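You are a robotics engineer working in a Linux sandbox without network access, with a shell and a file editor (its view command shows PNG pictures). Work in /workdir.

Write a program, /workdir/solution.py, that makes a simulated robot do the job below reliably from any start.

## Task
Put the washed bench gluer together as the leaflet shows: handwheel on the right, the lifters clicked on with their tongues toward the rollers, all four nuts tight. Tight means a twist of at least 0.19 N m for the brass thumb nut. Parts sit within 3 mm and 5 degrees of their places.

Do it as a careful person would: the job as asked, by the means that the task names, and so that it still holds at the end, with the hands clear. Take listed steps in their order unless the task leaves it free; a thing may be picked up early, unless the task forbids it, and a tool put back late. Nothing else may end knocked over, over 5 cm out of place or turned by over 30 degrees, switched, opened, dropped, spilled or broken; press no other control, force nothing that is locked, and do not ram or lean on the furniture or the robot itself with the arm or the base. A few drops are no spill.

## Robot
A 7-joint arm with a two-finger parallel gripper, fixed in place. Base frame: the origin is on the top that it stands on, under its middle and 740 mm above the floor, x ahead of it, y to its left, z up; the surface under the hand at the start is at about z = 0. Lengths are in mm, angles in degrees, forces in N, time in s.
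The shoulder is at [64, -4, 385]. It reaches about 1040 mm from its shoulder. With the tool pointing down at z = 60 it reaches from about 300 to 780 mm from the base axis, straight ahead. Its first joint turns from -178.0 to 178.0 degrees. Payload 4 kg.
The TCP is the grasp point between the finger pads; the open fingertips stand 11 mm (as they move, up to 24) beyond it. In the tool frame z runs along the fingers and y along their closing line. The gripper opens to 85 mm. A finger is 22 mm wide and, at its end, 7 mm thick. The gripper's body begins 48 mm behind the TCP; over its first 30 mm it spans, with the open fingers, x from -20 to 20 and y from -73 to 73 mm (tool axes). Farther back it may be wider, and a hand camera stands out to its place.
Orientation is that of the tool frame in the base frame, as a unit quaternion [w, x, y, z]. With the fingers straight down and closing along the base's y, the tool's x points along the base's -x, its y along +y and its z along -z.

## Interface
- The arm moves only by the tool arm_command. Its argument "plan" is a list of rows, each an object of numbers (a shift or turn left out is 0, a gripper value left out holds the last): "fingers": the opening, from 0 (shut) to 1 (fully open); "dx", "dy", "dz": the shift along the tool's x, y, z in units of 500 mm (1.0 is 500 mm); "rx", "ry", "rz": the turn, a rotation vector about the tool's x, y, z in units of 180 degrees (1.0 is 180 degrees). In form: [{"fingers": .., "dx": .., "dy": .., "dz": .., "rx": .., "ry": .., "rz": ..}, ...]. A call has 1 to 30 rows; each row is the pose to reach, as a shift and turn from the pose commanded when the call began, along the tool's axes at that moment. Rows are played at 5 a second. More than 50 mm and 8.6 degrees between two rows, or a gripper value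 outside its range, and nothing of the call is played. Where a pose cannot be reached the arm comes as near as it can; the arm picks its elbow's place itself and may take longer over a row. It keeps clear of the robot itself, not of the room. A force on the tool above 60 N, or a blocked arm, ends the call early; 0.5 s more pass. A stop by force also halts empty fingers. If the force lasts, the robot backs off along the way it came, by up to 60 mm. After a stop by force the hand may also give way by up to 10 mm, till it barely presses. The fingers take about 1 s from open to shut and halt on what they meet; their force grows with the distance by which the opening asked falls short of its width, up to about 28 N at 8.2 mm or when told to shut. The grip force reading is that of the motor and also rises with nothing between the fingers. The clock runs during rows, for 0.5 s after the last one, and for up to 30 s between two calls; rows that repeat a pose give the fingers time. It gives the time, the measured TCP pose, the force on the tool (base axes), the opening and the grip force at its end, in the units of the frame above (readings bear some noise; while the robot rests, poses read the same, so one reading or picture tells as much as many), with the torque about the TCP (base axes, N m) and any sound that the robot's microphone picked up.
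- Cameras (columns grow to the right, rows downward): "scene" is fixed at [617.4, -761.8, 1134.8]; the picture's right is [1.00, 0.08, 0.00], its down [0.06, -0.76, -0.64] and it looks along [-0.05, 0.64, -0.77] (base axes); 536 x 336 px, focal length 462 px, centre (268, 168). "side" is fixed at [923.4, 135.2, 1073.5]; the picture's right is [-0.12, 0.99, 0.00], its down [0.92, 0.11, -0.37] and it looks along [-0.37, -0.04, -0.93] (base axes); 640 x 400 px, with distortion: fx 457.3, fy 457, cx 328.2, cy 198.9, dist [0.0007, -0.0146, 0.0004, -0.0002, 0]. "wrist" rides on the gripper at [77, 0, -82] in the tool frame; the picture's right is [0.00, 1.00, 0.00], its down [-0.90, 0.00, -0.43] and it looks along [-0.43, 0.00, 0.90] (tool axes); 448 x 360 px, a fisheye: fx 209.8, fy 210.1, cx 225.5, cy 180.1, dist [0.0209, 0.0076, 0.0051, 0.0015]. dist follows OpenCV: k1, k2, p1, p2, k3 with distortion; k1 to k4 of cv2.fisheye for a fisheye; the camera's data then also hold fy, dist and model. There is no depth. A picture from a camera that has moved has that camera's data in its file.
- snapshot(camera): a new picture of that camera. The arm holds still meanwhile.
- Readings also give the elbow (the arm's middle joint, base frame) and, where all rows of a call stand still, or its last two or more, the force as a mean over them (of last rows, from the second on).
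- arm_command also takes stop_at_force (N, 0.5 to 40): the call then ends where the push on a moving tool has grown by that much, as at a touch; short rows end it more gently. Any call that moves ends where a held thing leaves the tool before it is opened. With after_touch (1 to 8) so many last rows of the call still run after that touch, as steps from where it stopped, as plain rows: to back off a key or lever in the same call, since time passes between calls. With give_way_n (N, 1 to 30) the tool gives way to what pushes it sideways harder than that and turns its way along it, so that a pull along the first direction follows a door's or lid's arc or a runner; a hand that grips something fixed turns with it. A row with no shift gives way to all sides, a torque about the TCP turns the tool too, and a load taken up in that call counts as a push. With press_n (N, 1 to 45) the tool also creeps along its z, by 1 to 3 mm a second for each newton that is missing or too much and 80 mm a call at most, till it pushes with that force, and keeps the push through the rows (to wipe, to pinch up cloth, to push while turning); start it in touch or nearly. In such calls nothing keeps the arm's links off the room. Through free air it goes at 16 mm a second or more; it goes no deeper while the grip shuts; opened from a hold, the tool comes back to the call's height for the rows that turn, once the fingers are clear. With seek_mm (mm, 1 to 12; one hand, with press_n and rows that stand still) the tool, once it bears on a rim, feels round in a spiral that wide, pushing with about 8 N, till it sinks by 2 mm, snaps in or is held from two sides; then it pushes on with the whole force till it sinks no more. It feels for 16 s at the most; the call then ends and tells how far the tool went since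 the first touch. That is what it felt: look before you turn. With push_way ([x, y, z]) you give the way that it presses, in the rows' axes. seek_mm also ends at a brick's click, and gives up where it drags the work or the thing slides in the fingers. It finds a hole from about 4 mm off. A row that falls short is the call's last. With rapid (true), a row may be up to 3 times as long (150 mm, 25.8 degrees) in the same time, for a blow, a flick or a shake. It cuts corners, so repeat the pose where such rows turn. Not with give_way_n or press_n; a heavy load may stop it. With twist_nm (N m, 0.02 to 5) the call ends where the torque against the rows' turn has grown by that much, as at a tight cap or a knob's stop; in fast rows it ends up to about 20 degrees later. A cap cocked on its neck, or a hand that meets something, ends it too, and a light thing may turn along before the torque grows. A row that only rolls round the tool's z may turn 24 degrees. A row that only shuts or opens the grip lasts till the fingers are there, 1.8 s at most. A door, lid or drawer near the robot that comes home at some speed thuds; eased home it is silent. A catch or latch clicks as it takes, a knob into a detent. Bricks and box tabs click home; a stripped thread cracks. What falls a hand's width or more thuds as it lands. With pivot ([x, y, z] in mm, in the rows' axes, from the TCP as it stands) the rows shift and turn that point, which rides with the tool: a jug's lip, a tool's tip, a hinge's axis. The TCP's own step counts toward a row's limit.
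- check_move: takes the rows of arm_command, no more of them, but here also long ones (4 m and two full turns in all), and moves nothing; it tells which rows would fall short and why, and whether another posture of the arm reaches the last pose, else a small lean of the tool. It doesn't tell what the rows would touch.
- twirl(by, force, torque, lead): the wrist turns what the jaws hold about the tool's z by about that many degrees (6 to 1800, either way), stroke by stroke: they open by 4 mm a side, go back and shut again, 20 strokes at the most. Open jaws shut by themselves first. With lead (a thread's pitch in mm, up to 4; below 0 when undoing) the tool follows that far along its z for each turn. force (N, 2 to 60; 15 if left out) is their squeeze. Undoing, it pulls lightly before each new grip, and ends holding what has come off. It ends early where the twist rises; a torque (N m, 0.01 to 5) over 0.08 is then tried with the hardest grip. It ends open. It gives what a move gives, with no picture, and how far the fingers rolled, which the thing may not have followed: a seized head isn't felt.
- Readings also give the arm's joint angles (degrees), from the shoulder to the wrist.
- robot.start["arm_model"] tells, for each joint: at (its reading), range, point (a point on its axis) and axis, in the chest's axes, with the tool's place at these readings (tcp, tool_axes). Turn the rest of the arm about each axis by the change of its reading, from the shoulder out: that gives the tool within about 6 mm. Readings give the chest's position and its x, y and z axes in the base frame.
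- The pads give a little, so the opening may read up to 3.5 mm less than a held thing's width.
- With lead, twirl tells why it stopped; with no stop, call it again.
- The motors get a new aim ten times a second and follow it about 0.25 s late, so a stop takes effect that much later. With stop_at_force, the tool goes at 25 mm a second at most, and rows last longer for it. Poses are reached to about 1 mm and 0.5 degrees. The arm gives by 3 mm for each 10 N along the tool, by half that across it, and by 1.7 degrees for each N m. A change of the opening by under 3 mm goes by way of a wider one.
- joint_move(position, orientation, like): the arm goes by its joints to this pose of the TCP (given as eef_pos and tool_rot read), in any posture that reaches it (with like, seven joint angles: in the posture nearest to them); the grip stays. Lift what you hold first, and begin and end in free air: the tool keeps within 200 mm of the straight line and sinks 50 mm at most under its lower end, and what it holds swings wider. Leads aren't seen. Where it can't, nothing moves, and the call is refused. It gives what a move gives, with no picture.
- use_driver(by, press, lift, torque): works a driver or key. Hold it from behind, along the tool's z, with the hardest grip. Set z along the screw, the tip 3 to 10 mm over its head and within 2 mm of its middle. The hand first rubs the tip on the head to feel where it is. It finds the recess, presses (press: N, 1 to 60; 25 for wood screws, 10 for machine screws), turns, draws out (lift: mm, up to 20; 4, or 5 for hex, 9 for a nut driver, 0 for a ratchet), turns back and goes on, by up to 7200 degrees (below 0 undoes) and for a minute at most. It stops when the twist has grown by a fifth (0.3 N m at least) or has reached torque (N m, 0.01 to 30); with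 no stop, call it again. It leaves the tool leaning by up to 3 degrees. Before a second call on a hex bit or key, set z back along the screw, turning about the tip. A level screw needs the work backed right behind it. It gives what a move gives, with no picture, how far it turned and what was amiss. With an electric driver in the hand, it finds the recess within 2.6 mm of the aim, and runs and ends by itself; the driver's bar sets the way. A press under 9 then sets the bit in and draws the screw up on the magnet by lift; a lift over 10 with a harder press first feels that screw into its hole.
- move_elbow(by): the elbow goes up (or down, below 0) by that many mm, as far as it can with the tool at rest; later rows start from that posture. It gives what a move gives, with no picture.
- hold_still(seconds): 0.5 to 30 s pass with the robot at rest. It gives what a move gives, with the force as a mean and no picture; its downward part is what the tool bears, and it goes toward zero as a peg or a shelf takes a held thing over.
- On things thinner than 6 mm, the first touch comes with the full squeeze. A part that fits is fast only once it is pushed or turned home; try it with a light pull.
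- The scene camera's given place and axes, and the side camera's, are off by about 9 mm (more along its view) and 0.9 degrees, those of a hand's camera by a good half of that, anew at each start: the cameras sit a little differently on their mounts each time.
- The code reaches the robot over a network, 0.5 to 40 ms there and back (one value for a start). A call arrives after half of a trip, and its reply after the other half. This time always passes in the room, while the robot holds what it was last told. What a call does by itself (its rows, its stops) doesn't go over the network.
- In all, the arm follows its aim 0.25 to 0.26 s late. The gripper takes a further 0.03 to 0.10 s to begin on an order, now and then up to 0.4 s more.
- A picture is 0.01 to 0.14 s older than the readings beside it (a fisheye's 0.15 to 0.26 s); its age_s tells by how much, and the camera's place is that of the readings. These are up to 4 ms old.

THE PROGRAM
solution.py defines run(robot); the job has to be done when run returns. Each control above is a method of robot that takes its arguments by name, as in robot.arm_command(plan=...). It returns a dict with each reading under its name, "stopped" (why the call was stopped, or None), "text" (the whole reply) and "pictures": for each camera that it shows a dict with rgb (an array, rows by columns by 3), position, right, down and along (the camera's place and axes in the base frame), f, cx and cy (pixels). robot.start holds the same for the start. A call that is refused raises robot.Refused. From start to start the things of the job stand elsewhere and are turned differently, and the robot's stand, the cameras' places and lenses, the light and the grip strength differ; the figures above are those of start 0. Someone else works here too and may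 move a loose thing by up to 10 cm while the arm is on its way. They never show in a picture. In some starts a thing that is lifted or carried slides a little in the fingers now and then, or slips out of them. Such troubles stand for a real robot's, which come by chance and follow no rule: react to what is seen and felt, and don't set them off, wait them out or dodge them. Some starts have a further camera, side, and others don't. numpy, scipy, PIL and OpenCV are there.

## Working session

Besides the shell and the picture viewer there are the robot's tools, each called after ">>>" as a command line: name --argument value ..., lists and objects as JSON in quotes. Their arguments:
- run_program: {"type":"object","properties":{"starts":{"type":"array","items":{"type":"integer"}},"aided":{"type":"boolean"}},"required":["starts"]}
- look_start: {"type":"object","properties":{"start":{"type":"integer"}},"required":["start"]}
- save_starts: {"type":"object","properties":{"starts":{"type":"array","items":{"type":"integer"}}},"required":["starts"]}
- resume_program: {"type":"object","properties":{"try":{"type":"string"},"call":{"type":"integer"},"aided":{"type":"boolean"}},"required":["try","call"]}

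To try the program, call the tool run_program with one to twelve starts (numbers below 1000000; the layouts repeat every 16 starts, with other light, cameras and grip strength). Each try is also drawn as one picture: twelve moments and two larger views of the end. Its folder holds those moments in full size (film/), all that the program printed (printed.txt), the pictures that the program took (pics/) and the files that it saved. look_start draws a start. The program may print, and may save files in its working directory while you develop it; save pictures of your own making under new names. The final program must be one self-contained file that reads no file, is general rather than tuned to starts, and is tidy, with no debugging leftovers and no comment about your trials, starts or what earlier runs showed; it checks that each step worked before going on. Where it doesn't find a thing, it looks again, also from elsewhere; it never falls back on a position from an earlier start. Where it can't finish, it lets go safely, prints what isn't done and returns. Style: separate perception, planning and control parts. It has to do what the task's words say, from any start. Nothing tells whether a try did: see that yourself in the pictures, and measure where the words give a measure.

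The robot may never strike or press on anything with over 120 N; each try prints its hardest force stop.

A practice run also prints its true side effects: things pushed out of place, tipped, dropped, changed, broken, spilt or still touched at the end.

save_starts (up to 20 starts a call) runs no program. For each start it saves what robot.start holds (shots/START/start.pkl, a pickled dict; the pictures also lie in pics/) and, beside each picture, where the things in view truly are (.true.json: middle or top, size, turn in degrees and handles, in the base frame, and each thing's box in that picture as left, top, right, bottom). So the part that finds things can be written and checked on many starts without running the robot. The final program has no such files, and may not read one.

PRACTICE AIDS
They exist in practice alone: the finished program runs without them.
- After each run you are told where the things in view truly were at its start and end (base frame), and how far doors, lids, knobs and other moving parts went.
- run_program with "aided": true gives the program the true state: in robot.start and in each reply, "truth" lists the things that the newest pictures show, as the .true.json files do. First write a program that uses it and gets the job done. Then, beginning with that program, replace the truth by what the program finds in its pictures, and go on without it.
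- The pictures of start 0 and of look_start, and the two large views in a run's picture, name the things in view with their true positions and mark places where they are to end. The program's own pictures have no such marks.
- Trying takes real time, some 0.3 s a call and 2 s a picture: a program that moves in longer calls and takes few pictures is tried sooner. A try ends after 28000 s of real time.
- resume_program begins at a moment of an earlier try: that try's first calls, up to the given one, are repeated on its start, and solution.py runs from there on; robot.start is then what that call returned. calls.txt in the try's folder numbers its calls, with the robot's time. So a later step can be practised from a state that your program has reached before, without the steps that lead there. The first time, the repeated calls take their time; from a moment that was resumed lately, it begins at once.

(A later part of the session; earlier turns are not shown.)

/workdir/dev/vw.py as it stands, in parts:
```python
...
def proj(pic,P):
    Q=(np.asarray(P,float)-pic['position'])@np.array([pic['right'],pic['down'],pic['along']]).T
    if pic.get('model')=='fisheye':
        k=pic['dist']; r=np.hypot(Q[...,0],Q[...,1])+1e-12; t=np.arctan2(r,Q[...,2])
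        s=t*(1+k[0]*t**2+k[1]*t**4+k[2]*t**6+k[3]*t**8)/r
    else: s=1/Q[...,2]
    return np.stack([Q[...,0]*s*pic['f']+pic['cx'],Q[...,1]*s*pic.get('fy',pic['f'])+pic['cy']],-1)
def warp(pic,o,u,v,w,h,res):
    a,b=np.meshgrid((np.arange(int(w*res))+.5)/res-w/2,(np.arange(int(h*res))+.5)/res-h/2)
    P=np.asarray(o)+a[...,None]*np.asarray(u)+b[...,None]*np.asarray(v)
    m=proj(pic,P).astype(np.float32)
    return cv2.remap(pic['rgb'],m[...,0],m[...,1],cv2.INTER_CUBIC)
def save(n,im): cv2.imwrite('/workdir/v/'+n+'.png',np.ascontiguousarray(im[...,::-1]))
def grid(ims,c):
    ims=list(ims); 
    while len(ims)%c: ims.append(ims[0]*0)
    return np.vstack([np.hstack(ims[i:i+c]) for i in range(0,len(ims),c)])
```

>>> run_program --starts '[0]' --aided true

```text
start 0: the program ran to its end; ended at 294 s after 175 calls; force stops 0; side effects: none; picture: runs/005_start0/film.png
truly, at the start (base frame, mm): glue trough middle [304.0, -152.0, 14.0], turned 72.0 degrees; brass glue roller middle [301.0, 37.0, 25.0], turned -30.0 degrees; rubber feed roller middle [236.0, 68.0, 24.0], turned -30.0 degrees; blue bearing block middle [668.0, 143.0, 17.0], turned -53.0 degrees; black top strap middle [775.0, 414.0, 6.0], turned 153.0 degrees; blue bearing block middle [717.0, 260.0, 17.0], turned -38.0 degrees; black top strap middle [588.0, 67.0, 6.0], turned 93.0 degrees; feed table middle [626.0, 447.0, 22.0], turned 53.0 degrees; brass thumb nut middle [661.0, 200.0, 6.0], turned 121.0 degrees; brass thumb nut middle [682.0, 339.0, 6.0], turned 6.0 degrees; brass thumb nut middle [805.0, 226.0, 6.0], turned 138.0 degrees; brass thumb nut middle [814.0, 496.0, 6.0], turned 102.0 degrees; white sheet lifter middle [437.0, -10.0, 12.0], turned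 97.0 degrees; white sheet lifter middle [542.0, 95.0, 12.0], turned 135.0 degrees; white sheet lifter middle [752.0, 164.0, 12.0], turned 17.0 degrees; leaflet middle [316.0, 422.0, 133.0], turned 53.0 degrees
truly, at the end (base frame, mm): glue trough middle [304.0, -152.0, 14.0], turned 72.0 degrees; brass glue roller middle [301.0, 37.0, 25.0], turned -30.0 degrees; rubber feed roller middle [236.0, 68.0, 24.0], turned -30.0 degrees; blue bearing block middle [668.0, 143.0, 17.0], turned -53.0 degrees; black top strap middle [775.0, 414.0, 6.0], turned 153.0 degrees; blue bearing block middle [717.0, 260.0, 17.0], turned -38.0 degrees; black top strap middle [588.0, 67.0, 6.0], turned 93.0 degrees; feed table middle [626.0, 447.0, 22.0], turned 53.0 degrees; brass thumb nut middle [661.0, 200.0, 6.0], turned 121.0 degrees; brass thumb nut middle [682.0, 339.0, 6.0], turned 6.0 degrees; brass thumb nut middle [805.0, 226.0, 6.0], turned 138.0 degrees; brass thumb nut middle [814.0, 496.0, 6.0], turned 102.0 degrees; white sheet lifter middle [437.0, -10.0, 12.0], turned 97.0 degrees; white sheet lifter middle [542.0, 95.0, 12.0], turned 135.0 degrees; white sheet lifter middle [752.0, 164.0, 12.0], turned 17.0 degrees; feed table rest middle [627.0, 446.0, 6.0], turned 53.0 degrees
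.2, -1.8, 98.1, -17.3, 43.3, -51.9]
Fb2 [435. 248.  91.] [-0.6 -2.2 -0.8] [52.7, 46.9, 18.8, 108.7, -8.3, 25.1, -76.9]
lifter0 [437.  -7.  63.] [-0.9 -1.7 -0.8] [1.0, 50.9, -18.6, 119.8, 71.0, 36.0, 16.0]
lifter1 [440. -37.  55.] [ 0.   1.8 -0.2] [-48.8, 64.2, -49.2, 113.0, 55.7, 35.7, 63.9]
lifter2 [434. -10.  63.] [2.1 4.5 1.2] [-36.3, 60.5, -45.4, 137.8, 131.0, 42.3, 69.6]
lifter3 [437. -13.  63.] [-0.7  1.   0.9] [2.0, 52.2, 27.0, 115.5, -62.6, 45.1, -9.5]
lifter4 [435. -10.  63.] [ 2.2  2.5 -2.1] [6.2, 51.3, 9.3, 105.4, -8.8, 38.4, 15.1]
block0 [670. 141.  68.] [-0.8 -0.2 -0.3] [10.5, 72.4, 16.7, 48.1, -33.6, 75.1, -43.6]
block1 [652. 165.  60.] [ 1.5 -0.4 -0.4] [40.0, 65.6, 34.3, 74.9, -23.2, 42.8, -61.1]
block2 [670. 145.  68.] [-1.7 -3.2  0.7] [18.1, 82.4, 10.4, 22.4, -3.2, 93.8, 22.4]
block3 [666. 145.  68.] [-2.   0.4  2.5] [14.6, 62.7, -15.8, 73.8, 45.4, 48.7, 73.5]
block4 [669. 144.  68.] [-1.8 -0.6 -3.1] [26.8, 60.9, 30.5, 83.8, -57.1, 38.9, -110.9]
refused it found no way there; nothing moved
table1 [614. 431. 105.] [0.6 1.6 0.5] [34.0, 61.4, -4.1, 64.4, -1.8, 39.4, 18.8]
table2 [619. 453. 106.] [ 2.6 -0.1 -0.7] [39.4, 76.6, -6.8, 26.3, 11.4, 76.5, 99.8]
table3 [607. 422. 101.] [-1.  -0.3 -1.9] [50.8, 61.7, 31.8, 74.9, -55.6, 40.0, -124.4]
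refused it found no way there; nothing moved
trough0 [ 314. -123.   93.] [1.  0.6 2.6] [-2.9, 41.2, 2.4, 136.9, 70.4, 18.7, 6.9]
trough1 [ 298. -171.   97.] [-1.9 -0.8 -2.6] [-81.3, 52.0, -44.8, 128.6, 50.9, 26.8, 70.1]
refused it found no way there; nothing moved
trough3 [ 294. -181.   93.] [-0.7 -0.4  0.1] [-38.8, 44.2, 21.4, 126.7, -54.0, 38.0, -1.0]
trough4 [ 327. -159.   96.] [-1.5 -1.5 -1.9] [-21.5, 43.3, 10.2, 118.8, -7.5, 32.9, 18.5]
rollers0 [305.  72. 104.] [-0.8  1.5  2.5] [20.1, 41.0, -11.2, 127.4, 31.7, 33.3, 0.3]
rollers1 [280.  28. 108.] [12.3 22.3 -2. ] [11.8, 35.1, -1.2, 144.7, 47.3, 1.9, 0.2]
refused it found no way there; nothing moved
refused it found no way there; nothing moved
rollers4 [311.  33. 107.] [-1.4  0.   0.1] [-0.5, 38.1, 1.1, 131.6, -18.8, 24.3, -10.8]
strap0 [588.  70.  57.] [ 1.6 -1.   1.4] [6.3, 61.9, -21.3, 82.7, 48.3, 54.6, 40.0]
strap1 [589.  40.  49.] [-1.3  1.1 -0.9] [-28.3, 68.2, -43.9, 86.5, 38.1, 42.7, 70.2]
strap2 [585.  67.  57.] [-1.7 -1.4  2.3] [-10.0, 55.4, -27.0, 110.0, 98.0, 22.1, 86.2]
refused it found no way there; nothing moved
nut1 [655. 336.  49.] [ 0.4  1.6 -3.7] [37.7, 65.3, 10.8, 69.1, -4.9, 32.1, -24.9]
refused it found no way there; nothing moved
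```

```bash
cd /workdir; head -14 runs/005_start0/printed.txt; cat >> dev/vw.py <<'EOF'
def vcam(pic,tgt,width,size=(500,400),up=(0,0,1)):
    """pinhole re-rendering centred on tgt; width in mm at tgt"""
    d=np.asarray(tgt,float)-pic['position']; L=np.linalg.norm(d); d/=L
    r=np.cross(d,up); r/=np.linalg.norm(r); dn=np.cross(d,r)
    res=size[0]/width
    return warp(pic,tgt,r,dn,size[0]/res+1e-6,size[1]/res+1e-6,res)
EOF
python3 -c "
import sys; sys.path.insert(0,'dev')
from vw import *
S={s['tag']:s for s in pickle.load(open('runs/005_start0/shots.pkl','rb'))}
print(list(S))
F=[488,195,30]
save('a',grid([vcam(S[t]['pic'],F,280,(760,560)) for t in ['F-45','F135','Fl','Fb']],2))
"
```

```text
F-45top [477. 206. 142.] [-1.   0.9  1.4] [65.4, 47.9, 45.4, 107.2, -30.0, 35.3, -52.7]
F-45 [499. 184. 142.] [ 0.4 -0.2 -0. ] [44.2, 45.5, 34.2, 100.7, -34.7, 44.8, -37.8]
F45top [477. 184. 142.] [ 1.   0.2 -0.5] [8.7, 37.3, -14.2, 118.5, 8.1, 11.0, 18.2]
F45 [499. 206. 142.] [-1.  -0.2  0.2] [20.9, 42.9, -6.4, 98.1, 6.8, 39.3, 14.1]
F135top [499. 184. 142.] [ 0.4 -1.3 -0. ] [-18.4, 65.7, -64.0, 90.8, 47.2, 62.8, 81.5]
F135 [477. 206. 142.] [-0.6  0.1  0.8] [-7.0, 56.9, -57.3, 100.6, 57.0, 57.0, 61.2]
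F225top [499. 206. 142.] [ 0.3 -1.8  0.1] [-2.4, 72.3, -69.7, 79.1, 61.4, 88.6, 155.7]
F225 [477. 184. 142.] [-0.6 -0.6  1.2] [-15.3, 68.1, -74.6, 102.2, 70.6, 71.5, 144.1]
Fl [463. 170. 133.] [-0.9  0.8 -0. ] [28.7, 49.9, 2.7, 87.5, 4.7, 61.4, 15.4]
Fr [513. 220. 133.] [ 1.3 -0.6  0.2] [39.3, 42.1, 26.7, 114.7, -75.5, 26.1, -87.5]
Fb [463. 220. 120.] [-0.3  1.8  1.6] [18.8, 46.2, -1.8, 98.1, -17.3, 43.3, -51.9]
Fb2 [435. 248.  91.] [-0.6 -2.2 -0.8] [52.7, 46.9, 18.8, 108.7, -8.3, 25.1, -76.9]
lifter0 [437.  -7.  63.] [-0.9 -1.7 -0.8] [1.0, 50.9, -18.6, 119.8, 71.0, 36.0, 16.0]
lifter1 [440. -37.  55.] [ 0.   1.8 -0.2] [-48.8, 64.2, -49.2, 113.0, 55.7, 35.7, 63.9]
['F-45top', 'F-45', 'F45top', 'F45', 'F135top', 'F135', 'F225top', 'F225', 'Fl', 'Fr', 'Fb', 'Fb2', 'lifter0', 'lifter1', 'lifter2', 'lifter3', 'lifter4', 'block0', 'block1', 'block2', 'block3', 'block4', 'table1', 'table2', 'table3', 'trough0', 'trough1', 'trough3', 'trough4', 'rollers0', 'rollers1', 'rollers4', 'strap0', 'strap1', 'strap2', 'nut1']
```

View /workdir/v/a.png

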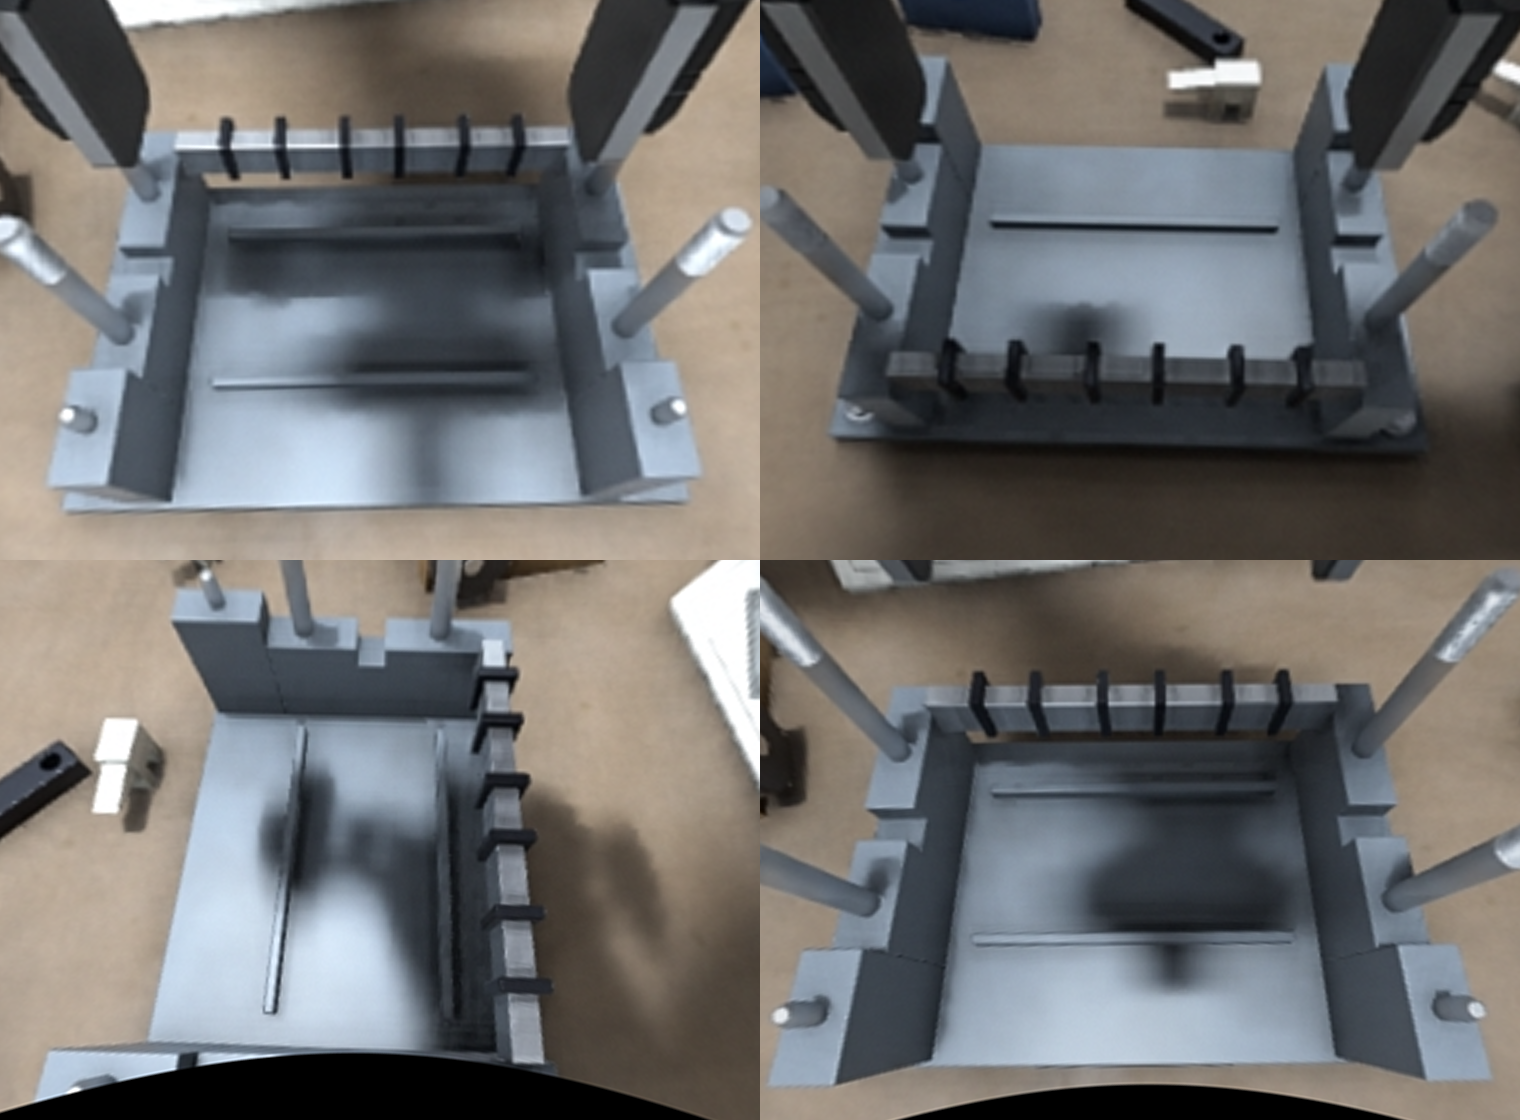

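```bash
cd /workdir; python3 -c "
import sys; sys.path.insert(0,'dev')
from vw import *
S={s['tag']:s for s in pickle.load(open('runs/005_start0/shots.pkl','rb'))}
ims=[vcam(S['lifter%d'%k]['pic'],[437,-10,12],70,(300,260)) for k in range(5)]
ims+=[vcam(S['block%d'%k]['pic'],[668,143,17],100,(300,260)) for k in range(5)]
ims+=[vcam(S['strap%d'%k]['pic'],[588,67,6],100,(300,260)) for k in range(3)]+[vcam(S['nut1']['pic'],[682,339,6],50,(300,260))]
save('a',grid(ims,5))
ims=[vcam(S['table%d'%k]['pic'],[626,447,22],220,(500,400)) for k in (1,2,3)]
ims+=[vcam(S['trough%d'%k]['pic'],[304,-152,14],180,(500,400)) for k in (0,1,4)]
ims+=[vcam(S['rollers%d'%k]['pic'],[285,50,25],250,(500,400)) for k in (0,1,4)]
save('b',grid(ims,3))
"
```

```text
(no output)
```

View /workdir/v/a.png

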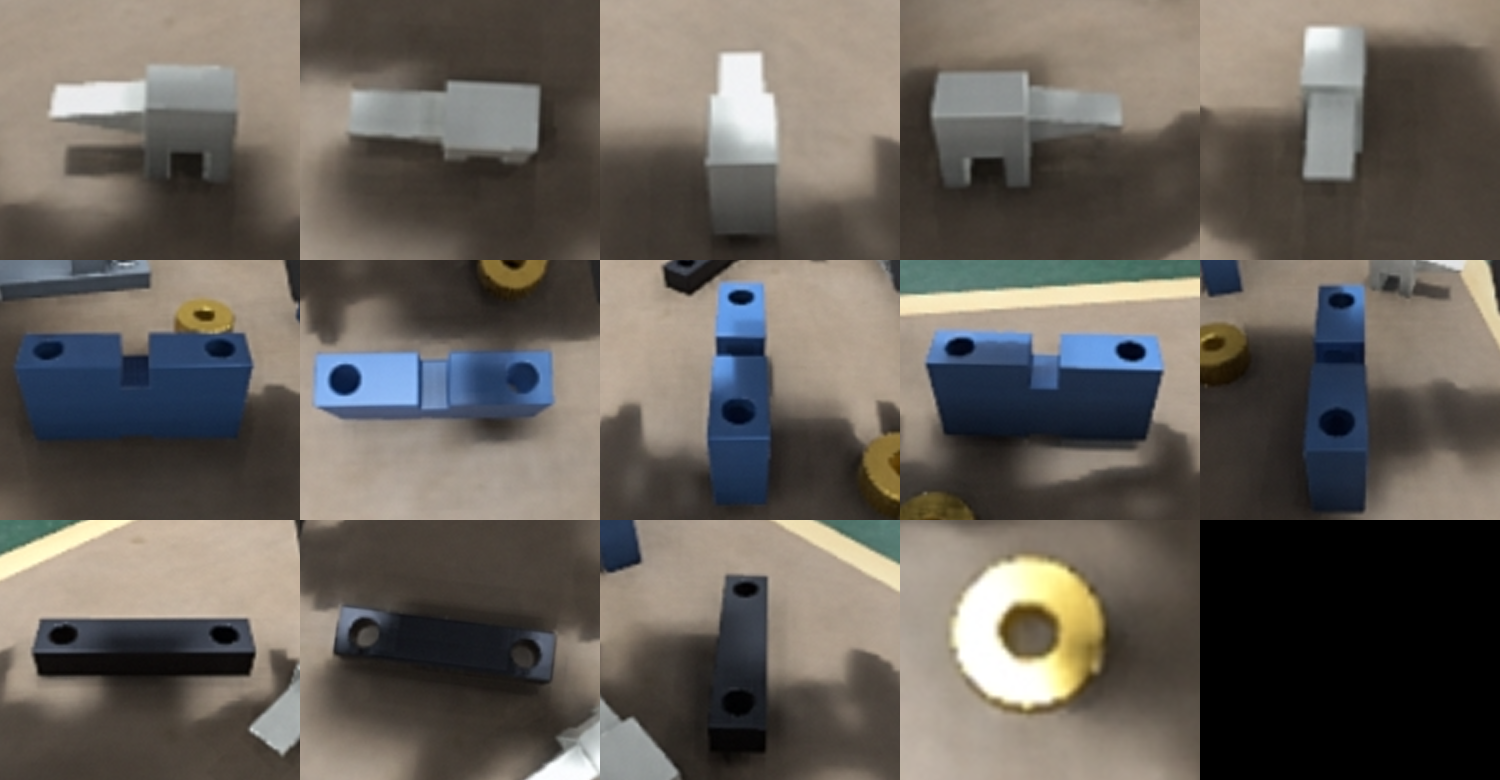

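View /workdir/v/b.png

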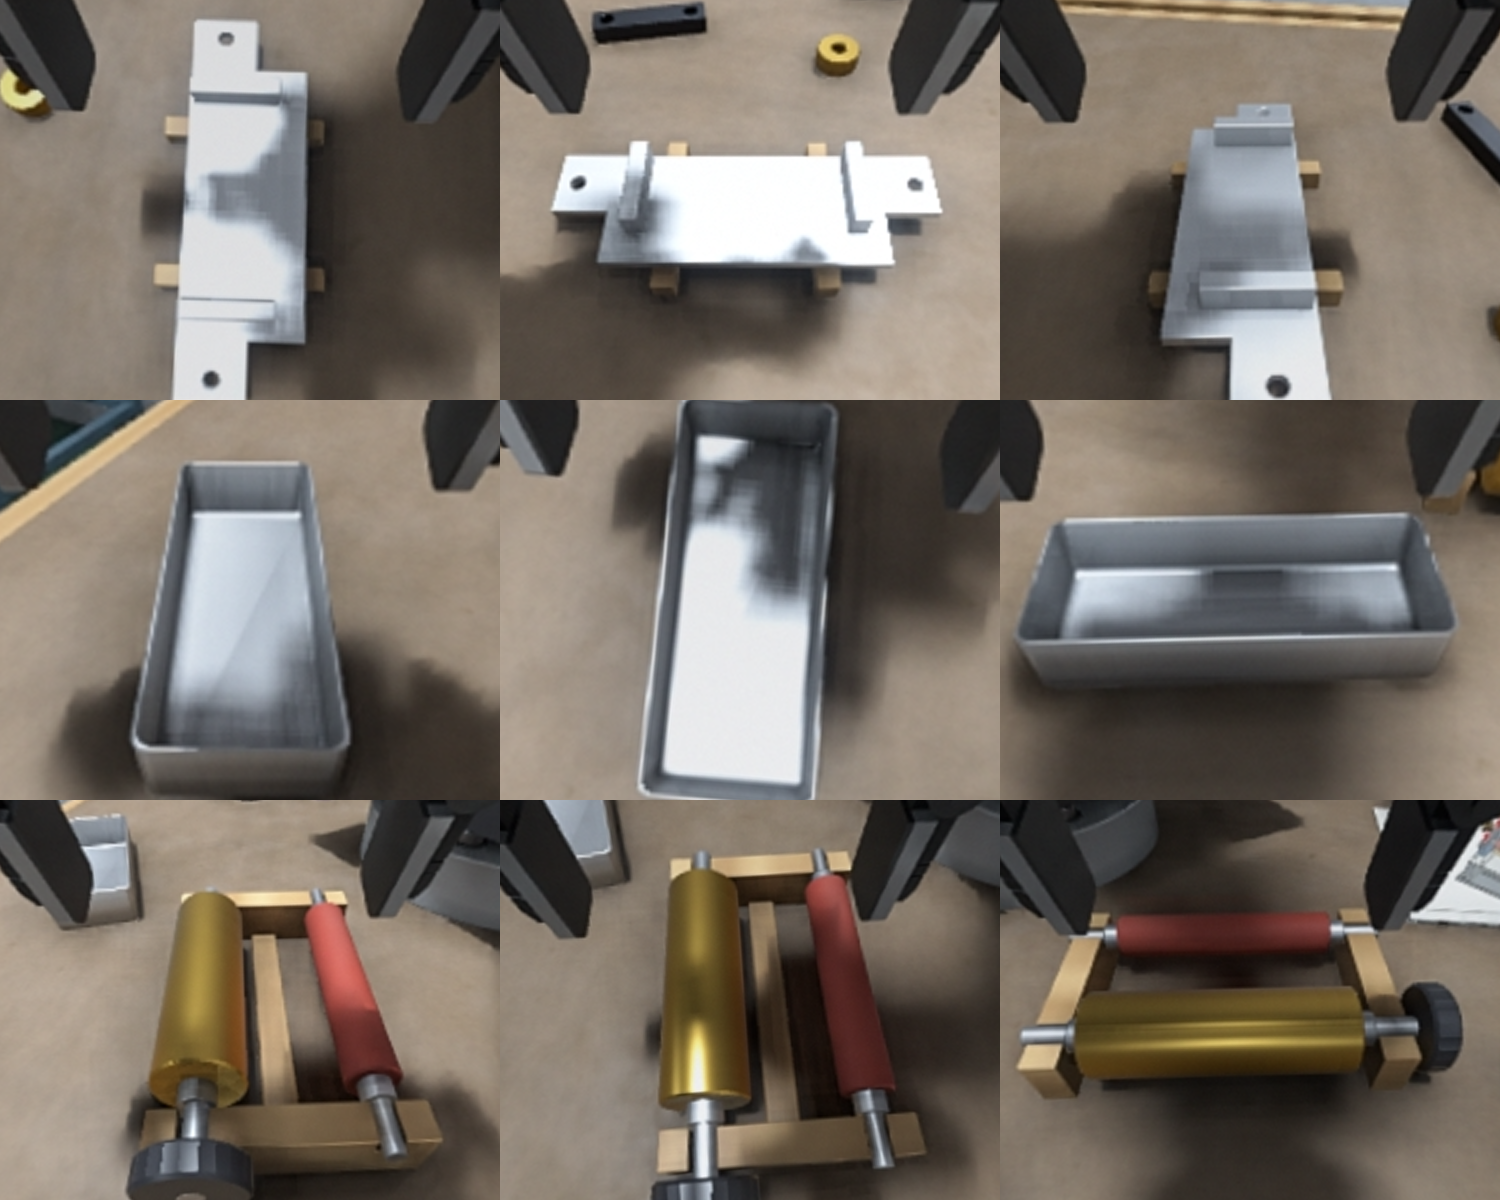

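```bash
cd /workdir; mkdir -p src; cat > src/a_head.py <<'EOF'
"""Puts the bench gluer together: trough, glue roller, lifters, feed table, blocks, feed roller, straps, nuts.

Lengths are in mm.  A pose is a 4 x 4 matrix.  The file has four parts: models, perception, planning, control.
"""
import itertools

import cv2
import numpy as np
from scipy.spatial.transform import Rotation

X, Y, Z = np.eye(3)


def unit(v):
    v = np.asarray(v, float)
    return v / (np.linalg.norm(v, axis=-1, keepdims=True) + 1e-12)


def turn(rotvec):
    return cv2.Rodrigues(np.asarray(rotvec, float))[0]


def turn_about(axis, degrees):
    return turn(np.asarray(axis, float) * np.radians(degrees))


def rotvec_of(R):
    return Rotation.from_matrix(R).as_rotvec()


def pose(p=(0, 0, 0), R=None):
    T = np.eye(4)
    T[:3, 3] = p
    if R is not None:
        T[:3, :3] = R
    return T


def flat_pose(x, y, z=0.0, yaw=0.0):
    return pose((x, y, z), turn_about(Z, yaw))


def inverse(T):
    return pose(-T[:3, :3].T @ T[:3, 3], T[:3, :3].T)


def apply(T, P):
    return np.asarray(P, float) @ T[:3, :3].T + T[:3, 3]


def shifted(T, d):
    return pose(T[:3, 3] + d, T[:3, :3])


def yaw_of(T):
    return np.degrees(np.arctan2(T[1, 0], T[0, 0]))


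def angle_between(A, B):
    return np.degrees(np.linalg.norm(rotvec_of(A[:3, :3].T @ B[:3, :3])))


def distance(A, B):
    return np.linalg.norm(A[:3, 3] - B[:3, 3])

EOF
cat > src/b_shape.py <<'EOF'

# ====================================================================== models

class Box:
    """A convex solid with eight corners, indexed by their side in x, y and z."""

    def __init__(self, xs, ys, zs, paint="grey", corners=None):
        self.paint = paint
        c = np.array(list(itertools.product(sorted(xs), sorted(ys), sorted(zs))), float)
        self.corners = c if corners is None else corners(c)
        grid = self.corners.reshape(2, 2, 2, 3)
        self.faces = [np.moveaxis(grid, a, 0)[s] for a in range(3) for s in (0, 1)]
        middle = self.corners.mean(0)
        normals = unit([np.cross(f[1, 1] - f[0, 0], f[1, 0] - f[0, 1]) for f in self.faces])
        centres = np.array([f.mean((0, 1)) for f in self.faces])
        self.normals = normals * np.sign(((centres - middle) * normals).sum(1))[:, None]
        self.offsets = (centres * self.normals).sum(1)

    def edges(self, step):
        grid = self.corners.reshape(2, 2, 2, 3)
        for axis in range(3):
            first, last = np.moveaxis(grid, axis, 0).reshape(2, 4, 3)
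            for a, b in zip(first, last):
                n = int(np.linalg.norm(b - a) / step + 0.37)
                if n:
                    yield a + (np.arange(n)[:, None] + 0.5) / n * (b - a), np.tile(unit(b - a), (n, 1))

    def skin(self, step):
        for f, normal in zip(self.faces, self.normals):
            n, m = (max(1, int(np.linalg.norm(e - f[0, 0]) / step + 0.6)) for e in (f[1, 0], f[0, 1]))
            u, v = (g.reshape(-1, 1) for g in np.meshgrid((np.arange(n) + 0.5) / n, (np.arange(m) + 0.5) / m))
            P = (1 - u) * ((1 - v) * f[0, 0] + v * f[0, 1]) + u * ((1 - v) * f[1, 0] + v * f[1, 1])
            yield P, np.tile(normal, (len(P), 1))


class Rod:
    """A cylinder along one of the model's axes."""

    def __init__(self, axis, through, span, radius, paint="steel"):
        self.paint, self.radius = paint, radius
        self.axis, self.u, self.v = np.roll(np.eye(3), -axis, 0)
        base = np.insert(np.array(through, float), axis, 0.0)
        self.ends = np.array([base + s * self.axis for s in sorted(span)])
        ring = self.ring(12)
        self.normals = np.vstack([ring, -self.axis, self.axis])
        self.offsets = np.r_[ring @ base + 0.966 * radius, -min(span), max(span)]
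        self.corners = np.vstack([e + radius * ring for e in self.ends])

    def ring(self, n):
        a = np.arange(n)[:, None] * 2 * np.pi / n
        return np.cos(a) * self.u + np.sin(a) * self.v

    def stations(self, step):
        n = max(1, int(np.linalg.norm(self.ends[1] - self.ends[0]) / step + 0.37))
        return self.ends[0] + (np.arange(n)[:, None] + 0.5) / n * (self.ends[1] - self.ends[0])

    def edges(self, step):
        ring = self.ring(max(12, int(2 * np.pi * self.radius / step + 0.37)))
        for end in self.ends:
            yield end + self.radius * ring, np.cross(self.axis, ring)

    def outline(self, eye, step):
        """The two lines along which the mantle is seen edge-on from eye."""
        off = eye - self.ends[0]
        off = off - (off @ self.axis) * self.axis
        c = min(self.radius / (np.linalg.norm(off) + 1e-9), 0.99)
        toward = unit(off)
        P = self.stations(step)
        for side in (1, -1):
            n = c * toward + side * np.sqrt(1 - c * c) * np.cross(self.axis, toward)
            yield P + self.radius * n, np.tile(self.axis, (len(P), 1))

    def skin(self, step):
        ring = self.ring(max(8, int(2 * np.pi * self.radius / step)))
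        for p in self.stations(step):
            yield p + self.radius * ring, ring
        for end, sign in zip(self.ends, (-1, 1)):
            yield end + 0.7 * self.radius * ring, np.tile(sign * self.axis, (len(ring), 1))


class Shape:
    """A rigid thing: convex solids, and upright bores as (x, y, z of both mouths, radius)."""

    def __init__(self, solids, bores=(), step=3.0):
        self.solids, self.step = solids, step
        width = max(len(s.offsets) for s in solids)
        pick = [np.minimum(np.arange(width), len(s.offsets) - 1) for s in solids]
        self.normals = np.array([s.normals[i] for s, i in zip(solids, pick)])
        self.offsets = np.array([s.offsets[i] for s, i in zip(solids, pick)])
        self.corners = np.vstack([s.corners for s in solids])
        self.low, self.high = self.corners.min(0), self.corners.max(0)
        self.radius = np.linalg.norm(self.corners, axis=1).max()
        P, T = (np.vstack(a) for a in zip(*[e for s in solids for e in s.edges(step)]))
        keep = self.on_crease(P, T)
        mouths = [e for x, y, zs, r in bores for e in Rod(2, (x, y), zs, r).edges(step)]
        self.points = np.vstack([P[keep]] + [e[0] for e in mouths])
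        self.tangents = np.vstack([T[keep]] + [e[1] for e in mouths])
        skins = [(P, N, [s.paint] * len(P)) for s in solids for P, N in s.skin(1.5 * step)]
        P, N, paint = (np.concatenate(a) for a in zip(*skins))
        keep = self.clearance(P + 0.3 * N) > 0.1
        for x, y, _, r in bores:
            keep &= np.hypot(P[:, 0] - x, P[:, 1] - y) > r + 1.0
        self.skin, self.skin_normals, self.paint = P[keep], N[keep], paint[keep]
        self.hull = np.vstack([self.skin, self.points, self.corners])

    def clearance(self, P):
        """A lower bound of each point's distance from the shape; below 0 inside it."""
        d = (P @ self.normals.reshape(-1, 3).T).reshape(len(P), *self.offsets.shape) - self.offsets
        return d.max(2).min(1)

    def on_crease(self, P, T):
        """Tells true edges from seams where solids meet flush or lie inside each other."""
        u = unit(np.cross(T, np.eye(3)[np.abs(T).argmin(1)]))
        v = np.cross(T, u)
        angles = (np.arange(8) + 0.5) * np.pi / 4
        inside = sum(self.clearance(P + 0.25 * (np.cos(a) * u + np.sin(a) * v)) < 0 for a in angles)
        return (inside != 4) & (inside < 8)

    def edges(self, eye):
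        lines = [e for s in self.solids if isinstance(s, Rod) for e in s.outline(eye, self.step)]
        return np.vstack([self.points] + [e[0] for e in lines]), np.vstack([self.tangents] + [e[1] for e in lines])

    def hides(self, eye, P, grow=-0.15):
        """Which points lie behind or in the shape, seen from eye."""
        gap = self.offsets + grow - self.normals @ eye
        rate = ((P - eye) @ self.normals.reshape(-1, 3).T).reshape(len(P), *gap.shape)
        t = gap / np.where(np.abs(rate) < 1e-9, 1e-9, rate)
        enter = np.where(rate <= -1e-9, t, 0.0).max(2)
        leave = np.where(rate > -1e-9, t, 1.0).min(2)
        return (np.maximum(enter, 0.0) < np.minimum(leave, 1.0)).any(1)

EOF
cat > dev/core0.py <<'EOF'
exec(open('/workdir/src/a_head.py').read()); exec(open('/workdir/src/b_shape.py').read())
import pickle
np.set_printoptions(suppress=True,precision=2,linewidth=170)
from vw import proj, rays, warp, vcam, save, grid
def corrected(pic,m):
    R0=np.array([pic['right'],pic['down'],pic['along']]).T
    R=R0@turn(m[3:]/100); q=dict(pic); q['position']=pic['position']+R0@m[:3]; q['right'],q['down'],q['along']=R.T
    return q
def sample(img,uv):
    return cv2.remap(img,uv[...,0].astype(np.float32),uv[...,1].astype(np.float32),cv2.INTER_CUBIC,borderMode=cv2.BORDER_REPLICATE)
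def fingermask(pic):
    g=pic['rgb'].max(2)
    m=np.zeros(g.shape,np.uint8)
    cv2.fillPoly(m,[np.array([[0,360],[0,265],[85,262],[110,250],[135,215],[160,215],[170,270],[170,320],[280,320],[290,270],[295,215],[320,215],[345,250],[370,262],[448,265],[448,360]])],1)
    v,u=np.mgrid[:360,:448]; m[np.hypot(u-225,v-180)>225]=1; m[:4]=1; m[:,:4]=1; m[:,-4:]=1
    return m
def measure(pic,P,T,r):
    uv=proj(pic,P); t=unit(proj(pic,P+0.2*T)-uv); n=np.c_[-t[:,1],t[:,0]]
    s=np.arange(-r-1,r+1.01,0.25)
    img=pic['rgb'].astype(np.float32)
    pr=sum(sample(img,uv[:,None]+s[None,:,None]*n[:,None]+k*t[:,None]) for k in (-1,0,1))/3
    g=np.linalg.norm(pr[:,6:]-pr[:,:-6],axis=2); s=s[3:-3]
    pk=(g[:,1:-1]>=g[:,2:])&(g[:,1:-1]>g[:,:-2])
    sc=np.where(pk,np.sqrt(g[:,1:-1])*np.exp(-0.5*(s[1:-1]/(0.7*r))**2),0); i=sc.argmax(1)+1; k=np.arange(len(P))
    a,b,c=g[k,i-1],g[k,i],g[k,i+1]
    off=s[i]+0.25*0.5*(a-c)/np.minimum(a-2*b+c,-1e-6)
    w=np.where(sc.max(1)>0,np.clip((b-8)/25,0,1),0)
    return uv+np.clip(off,-r,r)[:,None]*n,n,w
def fit(objs,m,fit_m=True,radii=(6,4,3,2,2,1.5,1.5),verbose=True):
    """objs: list of dict(make, dims, free, pose=[x,y,z,yaw], pics)"""
    for r in radii:
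        cols=6+sum(4+len(o['free']) for o in objs); Js=[];rs=[];ws=[]; c0=6; stats=[]
        for o in objs:
            sh=o['make'](**o['dims']); shs=[o['make'](**{**o['dims'],k:o['dims'][k]+1e-3}) for k in o['free']]
            T=flat_pose(*o['pose'])
            for pic in o['pics']:
                q=corrected(pic,m); eye=apply(inverse(T),q['position'])
                P,Tn=sh.edges(eye); ok=~sh.hides(eye,P); uv=proj(q,apply(T,P)).round().astype(int)
                ok&=(uv>=0).all(1)&(uv[:,0]<448)&(uv[:,1]<360); ok[ok]=fingermask(pic)[uv[ok,1],uv[ok,0]]==0
                if 'drop' in o: ok&=~o['drop'](P)
                if not ok.any(): continue
                W=apply(T,P[ok]); tgt,n,w=measure(q,W,Tn[ok]@T[:3,:3].T,r)
                f0=(proj(q,W)*n).sum(1); res=(tgt*n).sum(1)-f0
                # drop crowded samples
                u0=proj(q,W); dd=u0[:,None]-u0[None]; an=np.abs((dd*n[:,None]).sum(2)); al=np.abs(dd[...,0]*n[:,None,1]-dd[...,1]*n[:,None,0])
                crowd=((an>0.4)&(an<2.2)&(al<3)&(np.abs(n@n.T)>.9)).any(1); w=w*np.where(crowd,0.1,1)
                J=np.zeros((len(W),cols))
                for i in range(6):
                    J[:,i]=((proj(corrected(pic,m+1e-3*np.eye(6)[i]),W)*n).sum(1)-f0)/1e-3*fit_m
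                for i in range(4):
                    if i==2 and not o.get('freez'): continue
                    J[:,c0+i]=((proj(q,apply(flat_pose(*(o['pose']+1e-3*np.eye(4)[i])),P[ok]))*n).sum(1)-f0)/1e-3
                for i,s2 in enumerate(shs):
                    P2=s2.edges(eye)[0]
                    if len(P2)==len(P): J[:,c0+4+i]=((proj(q,apply(T,P2[ok]))*n).sum(1)-f0)/1e-3
                Js.append(J);rs.append(res);ws.append(w); stats.append((np.median(np.abs(res[w>.5])) if (w>.5).any() else 0))
            c0+=4+len(o['free'])
        J=np.vstack(Js);res=np.concatenate(rs);w=np.concatenate(ws); x=np.zeros(cols)
        for _ in range(5):
            e=res-J@x; ww=w/(1+(e/(0.25*r))**2)
            H=J.T@(J*ww[:,None])+np.eye(cols)*0.05; x=np.linalg.solve(H,J.T@(ww*res))
        m=m+x[:6]; c0=6; sd=np.sqrt(np.diag(np.linalg.inv(H)))*0.4
        for o in objs:
            o['pose']=o['pose']+x[c0:c0+4]; o['sd']={}
            for i,k in enumerate(o['free']): o['dims'][k]+=x[c0+4+i]; o['sd'][k]=sd[c0+4+i]
            c0+=4+len(o['free'])
    if verbose:
        print('mount',m,sd[:6],'med',np.array(stats))
        for o in objs: print(o['make'].__name__,o['pose'],' '.join('%s=%.2f(%.2f)'%(k,o['dims'][k],o['sd'][k]) for k in o['free']))
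    return m
def overlay(pic,m,sh,T,width,size=(500,400),tgt=None):
    q=corrected(pic,m); tgt=apply(T,(sh.low+sh.high)/2 if tgt is None else tgt); im=vcam(q,tgt,width,size).copy()
    eye=apply(inverse(T),q['position']); P,_=sh.edges(eye); W=apply(T,P[~sh.hides(eye,P)])
    d=tgt-q['position']; L=np.linalg.norm(d); d=d/L; r=unit(np.cross(d,Z)); dn=np.cross(d,r); Q=(W-q['position'])@np.array([r,dn,d]).T
    for u in Q[:,:2]/Q[:,2:]*L*size[0]/width+np.array(size)/2-.5: cv2.circle(im,tuple((u*8).round().astype(int)),9,(255,40,0),-1,cv2.LINE_AA,3)
    return im
EOF
cat > dev/f1.py <<'EOF'
from core0 import *
S={s['tag']:s for s in pickle.load(open('/workdir/runs/005_start0/shots.pkl','rb'))}
def block(w=8,l=35,h=34,nw=4.5,nz=25,hy=26.5,hr=4.7):
    return Shape([Box((-w,w),(-l,l),(0,nz)),Box((-w,w),(nw,l),(nz,h)),Box((-w,w),(-nw,-l),(nz,h))],[(0,s*hy,(0,h),hr) for s in (1,-1)],2)
def strap(w=8,l=35,h=12,hy=26.5,hr=4.7):
    return Shape([Box((-w,w),(-l,l),(0,h))],[(0,s*hy,(0,h),hr) for s in (1,-1)],2)
import inspect
def obj(make,ps,tags,free=None,**kw):
    dims={k:float(v.default) for k,v in inspect.signature(make).parameters.items()}
    return dict(make=make,dims=dims,free=list(dims) if free is None else free,pose=np.array(ps,float),pics=[S[t]['pic'] for t in tags],**kw)
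if __name__=='__main__':
    O=[obj(block,[668,143,0,-53],['block%d'%k for k in range(5)],[]),obj(strap,[588,67,0,93],['strap%d'%k for k in range(3)],[])]
    m=fit(O,np.zeros(6),radii=(8,8,6,4,3,2,2))
    for o in O: o['free']=list(o['dims'])
    m=fit(O,m,radii=(3,2,2,1.5,1.5))
    print(m.tolist())
    save('a',grid([overlay(p,m,o['make'](**o['dims']),flat_pose(*o['pose']),100,(375,300)) for o in O for p in o['pics']],4))
EOF
cd dev; time python3 f1.py
```

```text
mount [-3.03 -0.45 -0.55  0.01 -0.06  0.26] [0.36 0.15 0.07 0.11 0.25 0.31] med [0.36 0.2  0.28 0.16 0.32 0.39 0.52 0.18]
block [666.73 142.14   0.   -53.88] 
strap [586.72  66.38   0.    92.31] 
mount [-2.88 -0.4  -3.87  0.04 -0.2   0.35] [0.37 0.18 0.7  0.12 0.25 0.32] med [0.17 0.2  0.22 0.19 0.29 0.09 0.32 0.13]
block [666.72 142.15   0.   -53.95] w=8.15(0.04) l=35.86(0.17) h=34.51(0.11) nw=4.44(0.04) nz=25.21(0.13) hy=26.79(0.14) hr=4.63(0.04)
strap [586.81  66.25   0.    92.16] w=8.04(0.05) l=36.02(0.17) h=11.72(0.07) hy=26.78(0.15) hr=4.65(0.06)
[-2.8809319105529245, -0.3984554384867656, -3.86845748359388, 0.04261870308563657, -0.2041680659404843, 0.3520695097826619]
real	0m3.656s
user	0m3.468s
sys	0m0.538s
```

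View /workdir/v/a.png

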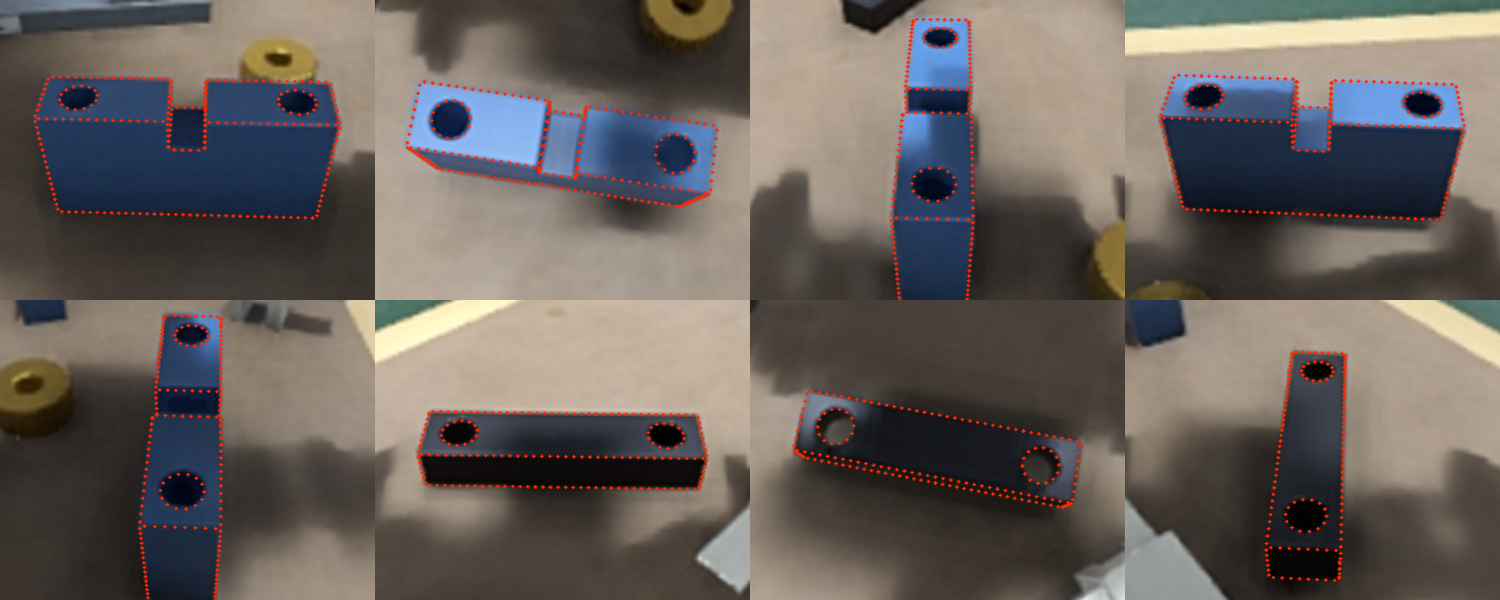

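```bash
cd /workdir/dev; cat > f2.py <<'EOF'
from f1 import *
m=np.array([-3,-.4,-1.5,0.03,-.1,.3])
def ortho(tag,T,o,u,v,w,h,res,g=20):
    im=warp(corrected(S[tag]['pic'],m),apply(T,o),T[:3,:3]@u,T[:3,:3]@v,w,h,res).copy()
    for k in range(-200,201,g):
        a=int((k-np.dot(o,u)+w/2)*res); b=int((k-np.dot(o,v)+h/2)*res)
        cv2.line(im,(a,0),(a,8),(255,0,0)); cv2.putText(im,str(int(k*np.sum(u))),(a-10,20),0,.35,(255,255,0))
        cv2.line(im,(0,b),(8,b),(255,0,0)); cv2.putText(im,str(int(k*np.sum(v))),(10,b+4),0,.35,(255,255,0))
    return im
if __name__=='__main__':
    T=flat_pose(488,195,0,45)
    save('a',grid([ortho(t,T,(0,0,z),X,-Y,250,180,3) for t,z in [('F45top',6),('F225top',6),('F45top',42),('F225top',42)]],2))
EOF
python3 f2.py
```

```text
(no output)
```

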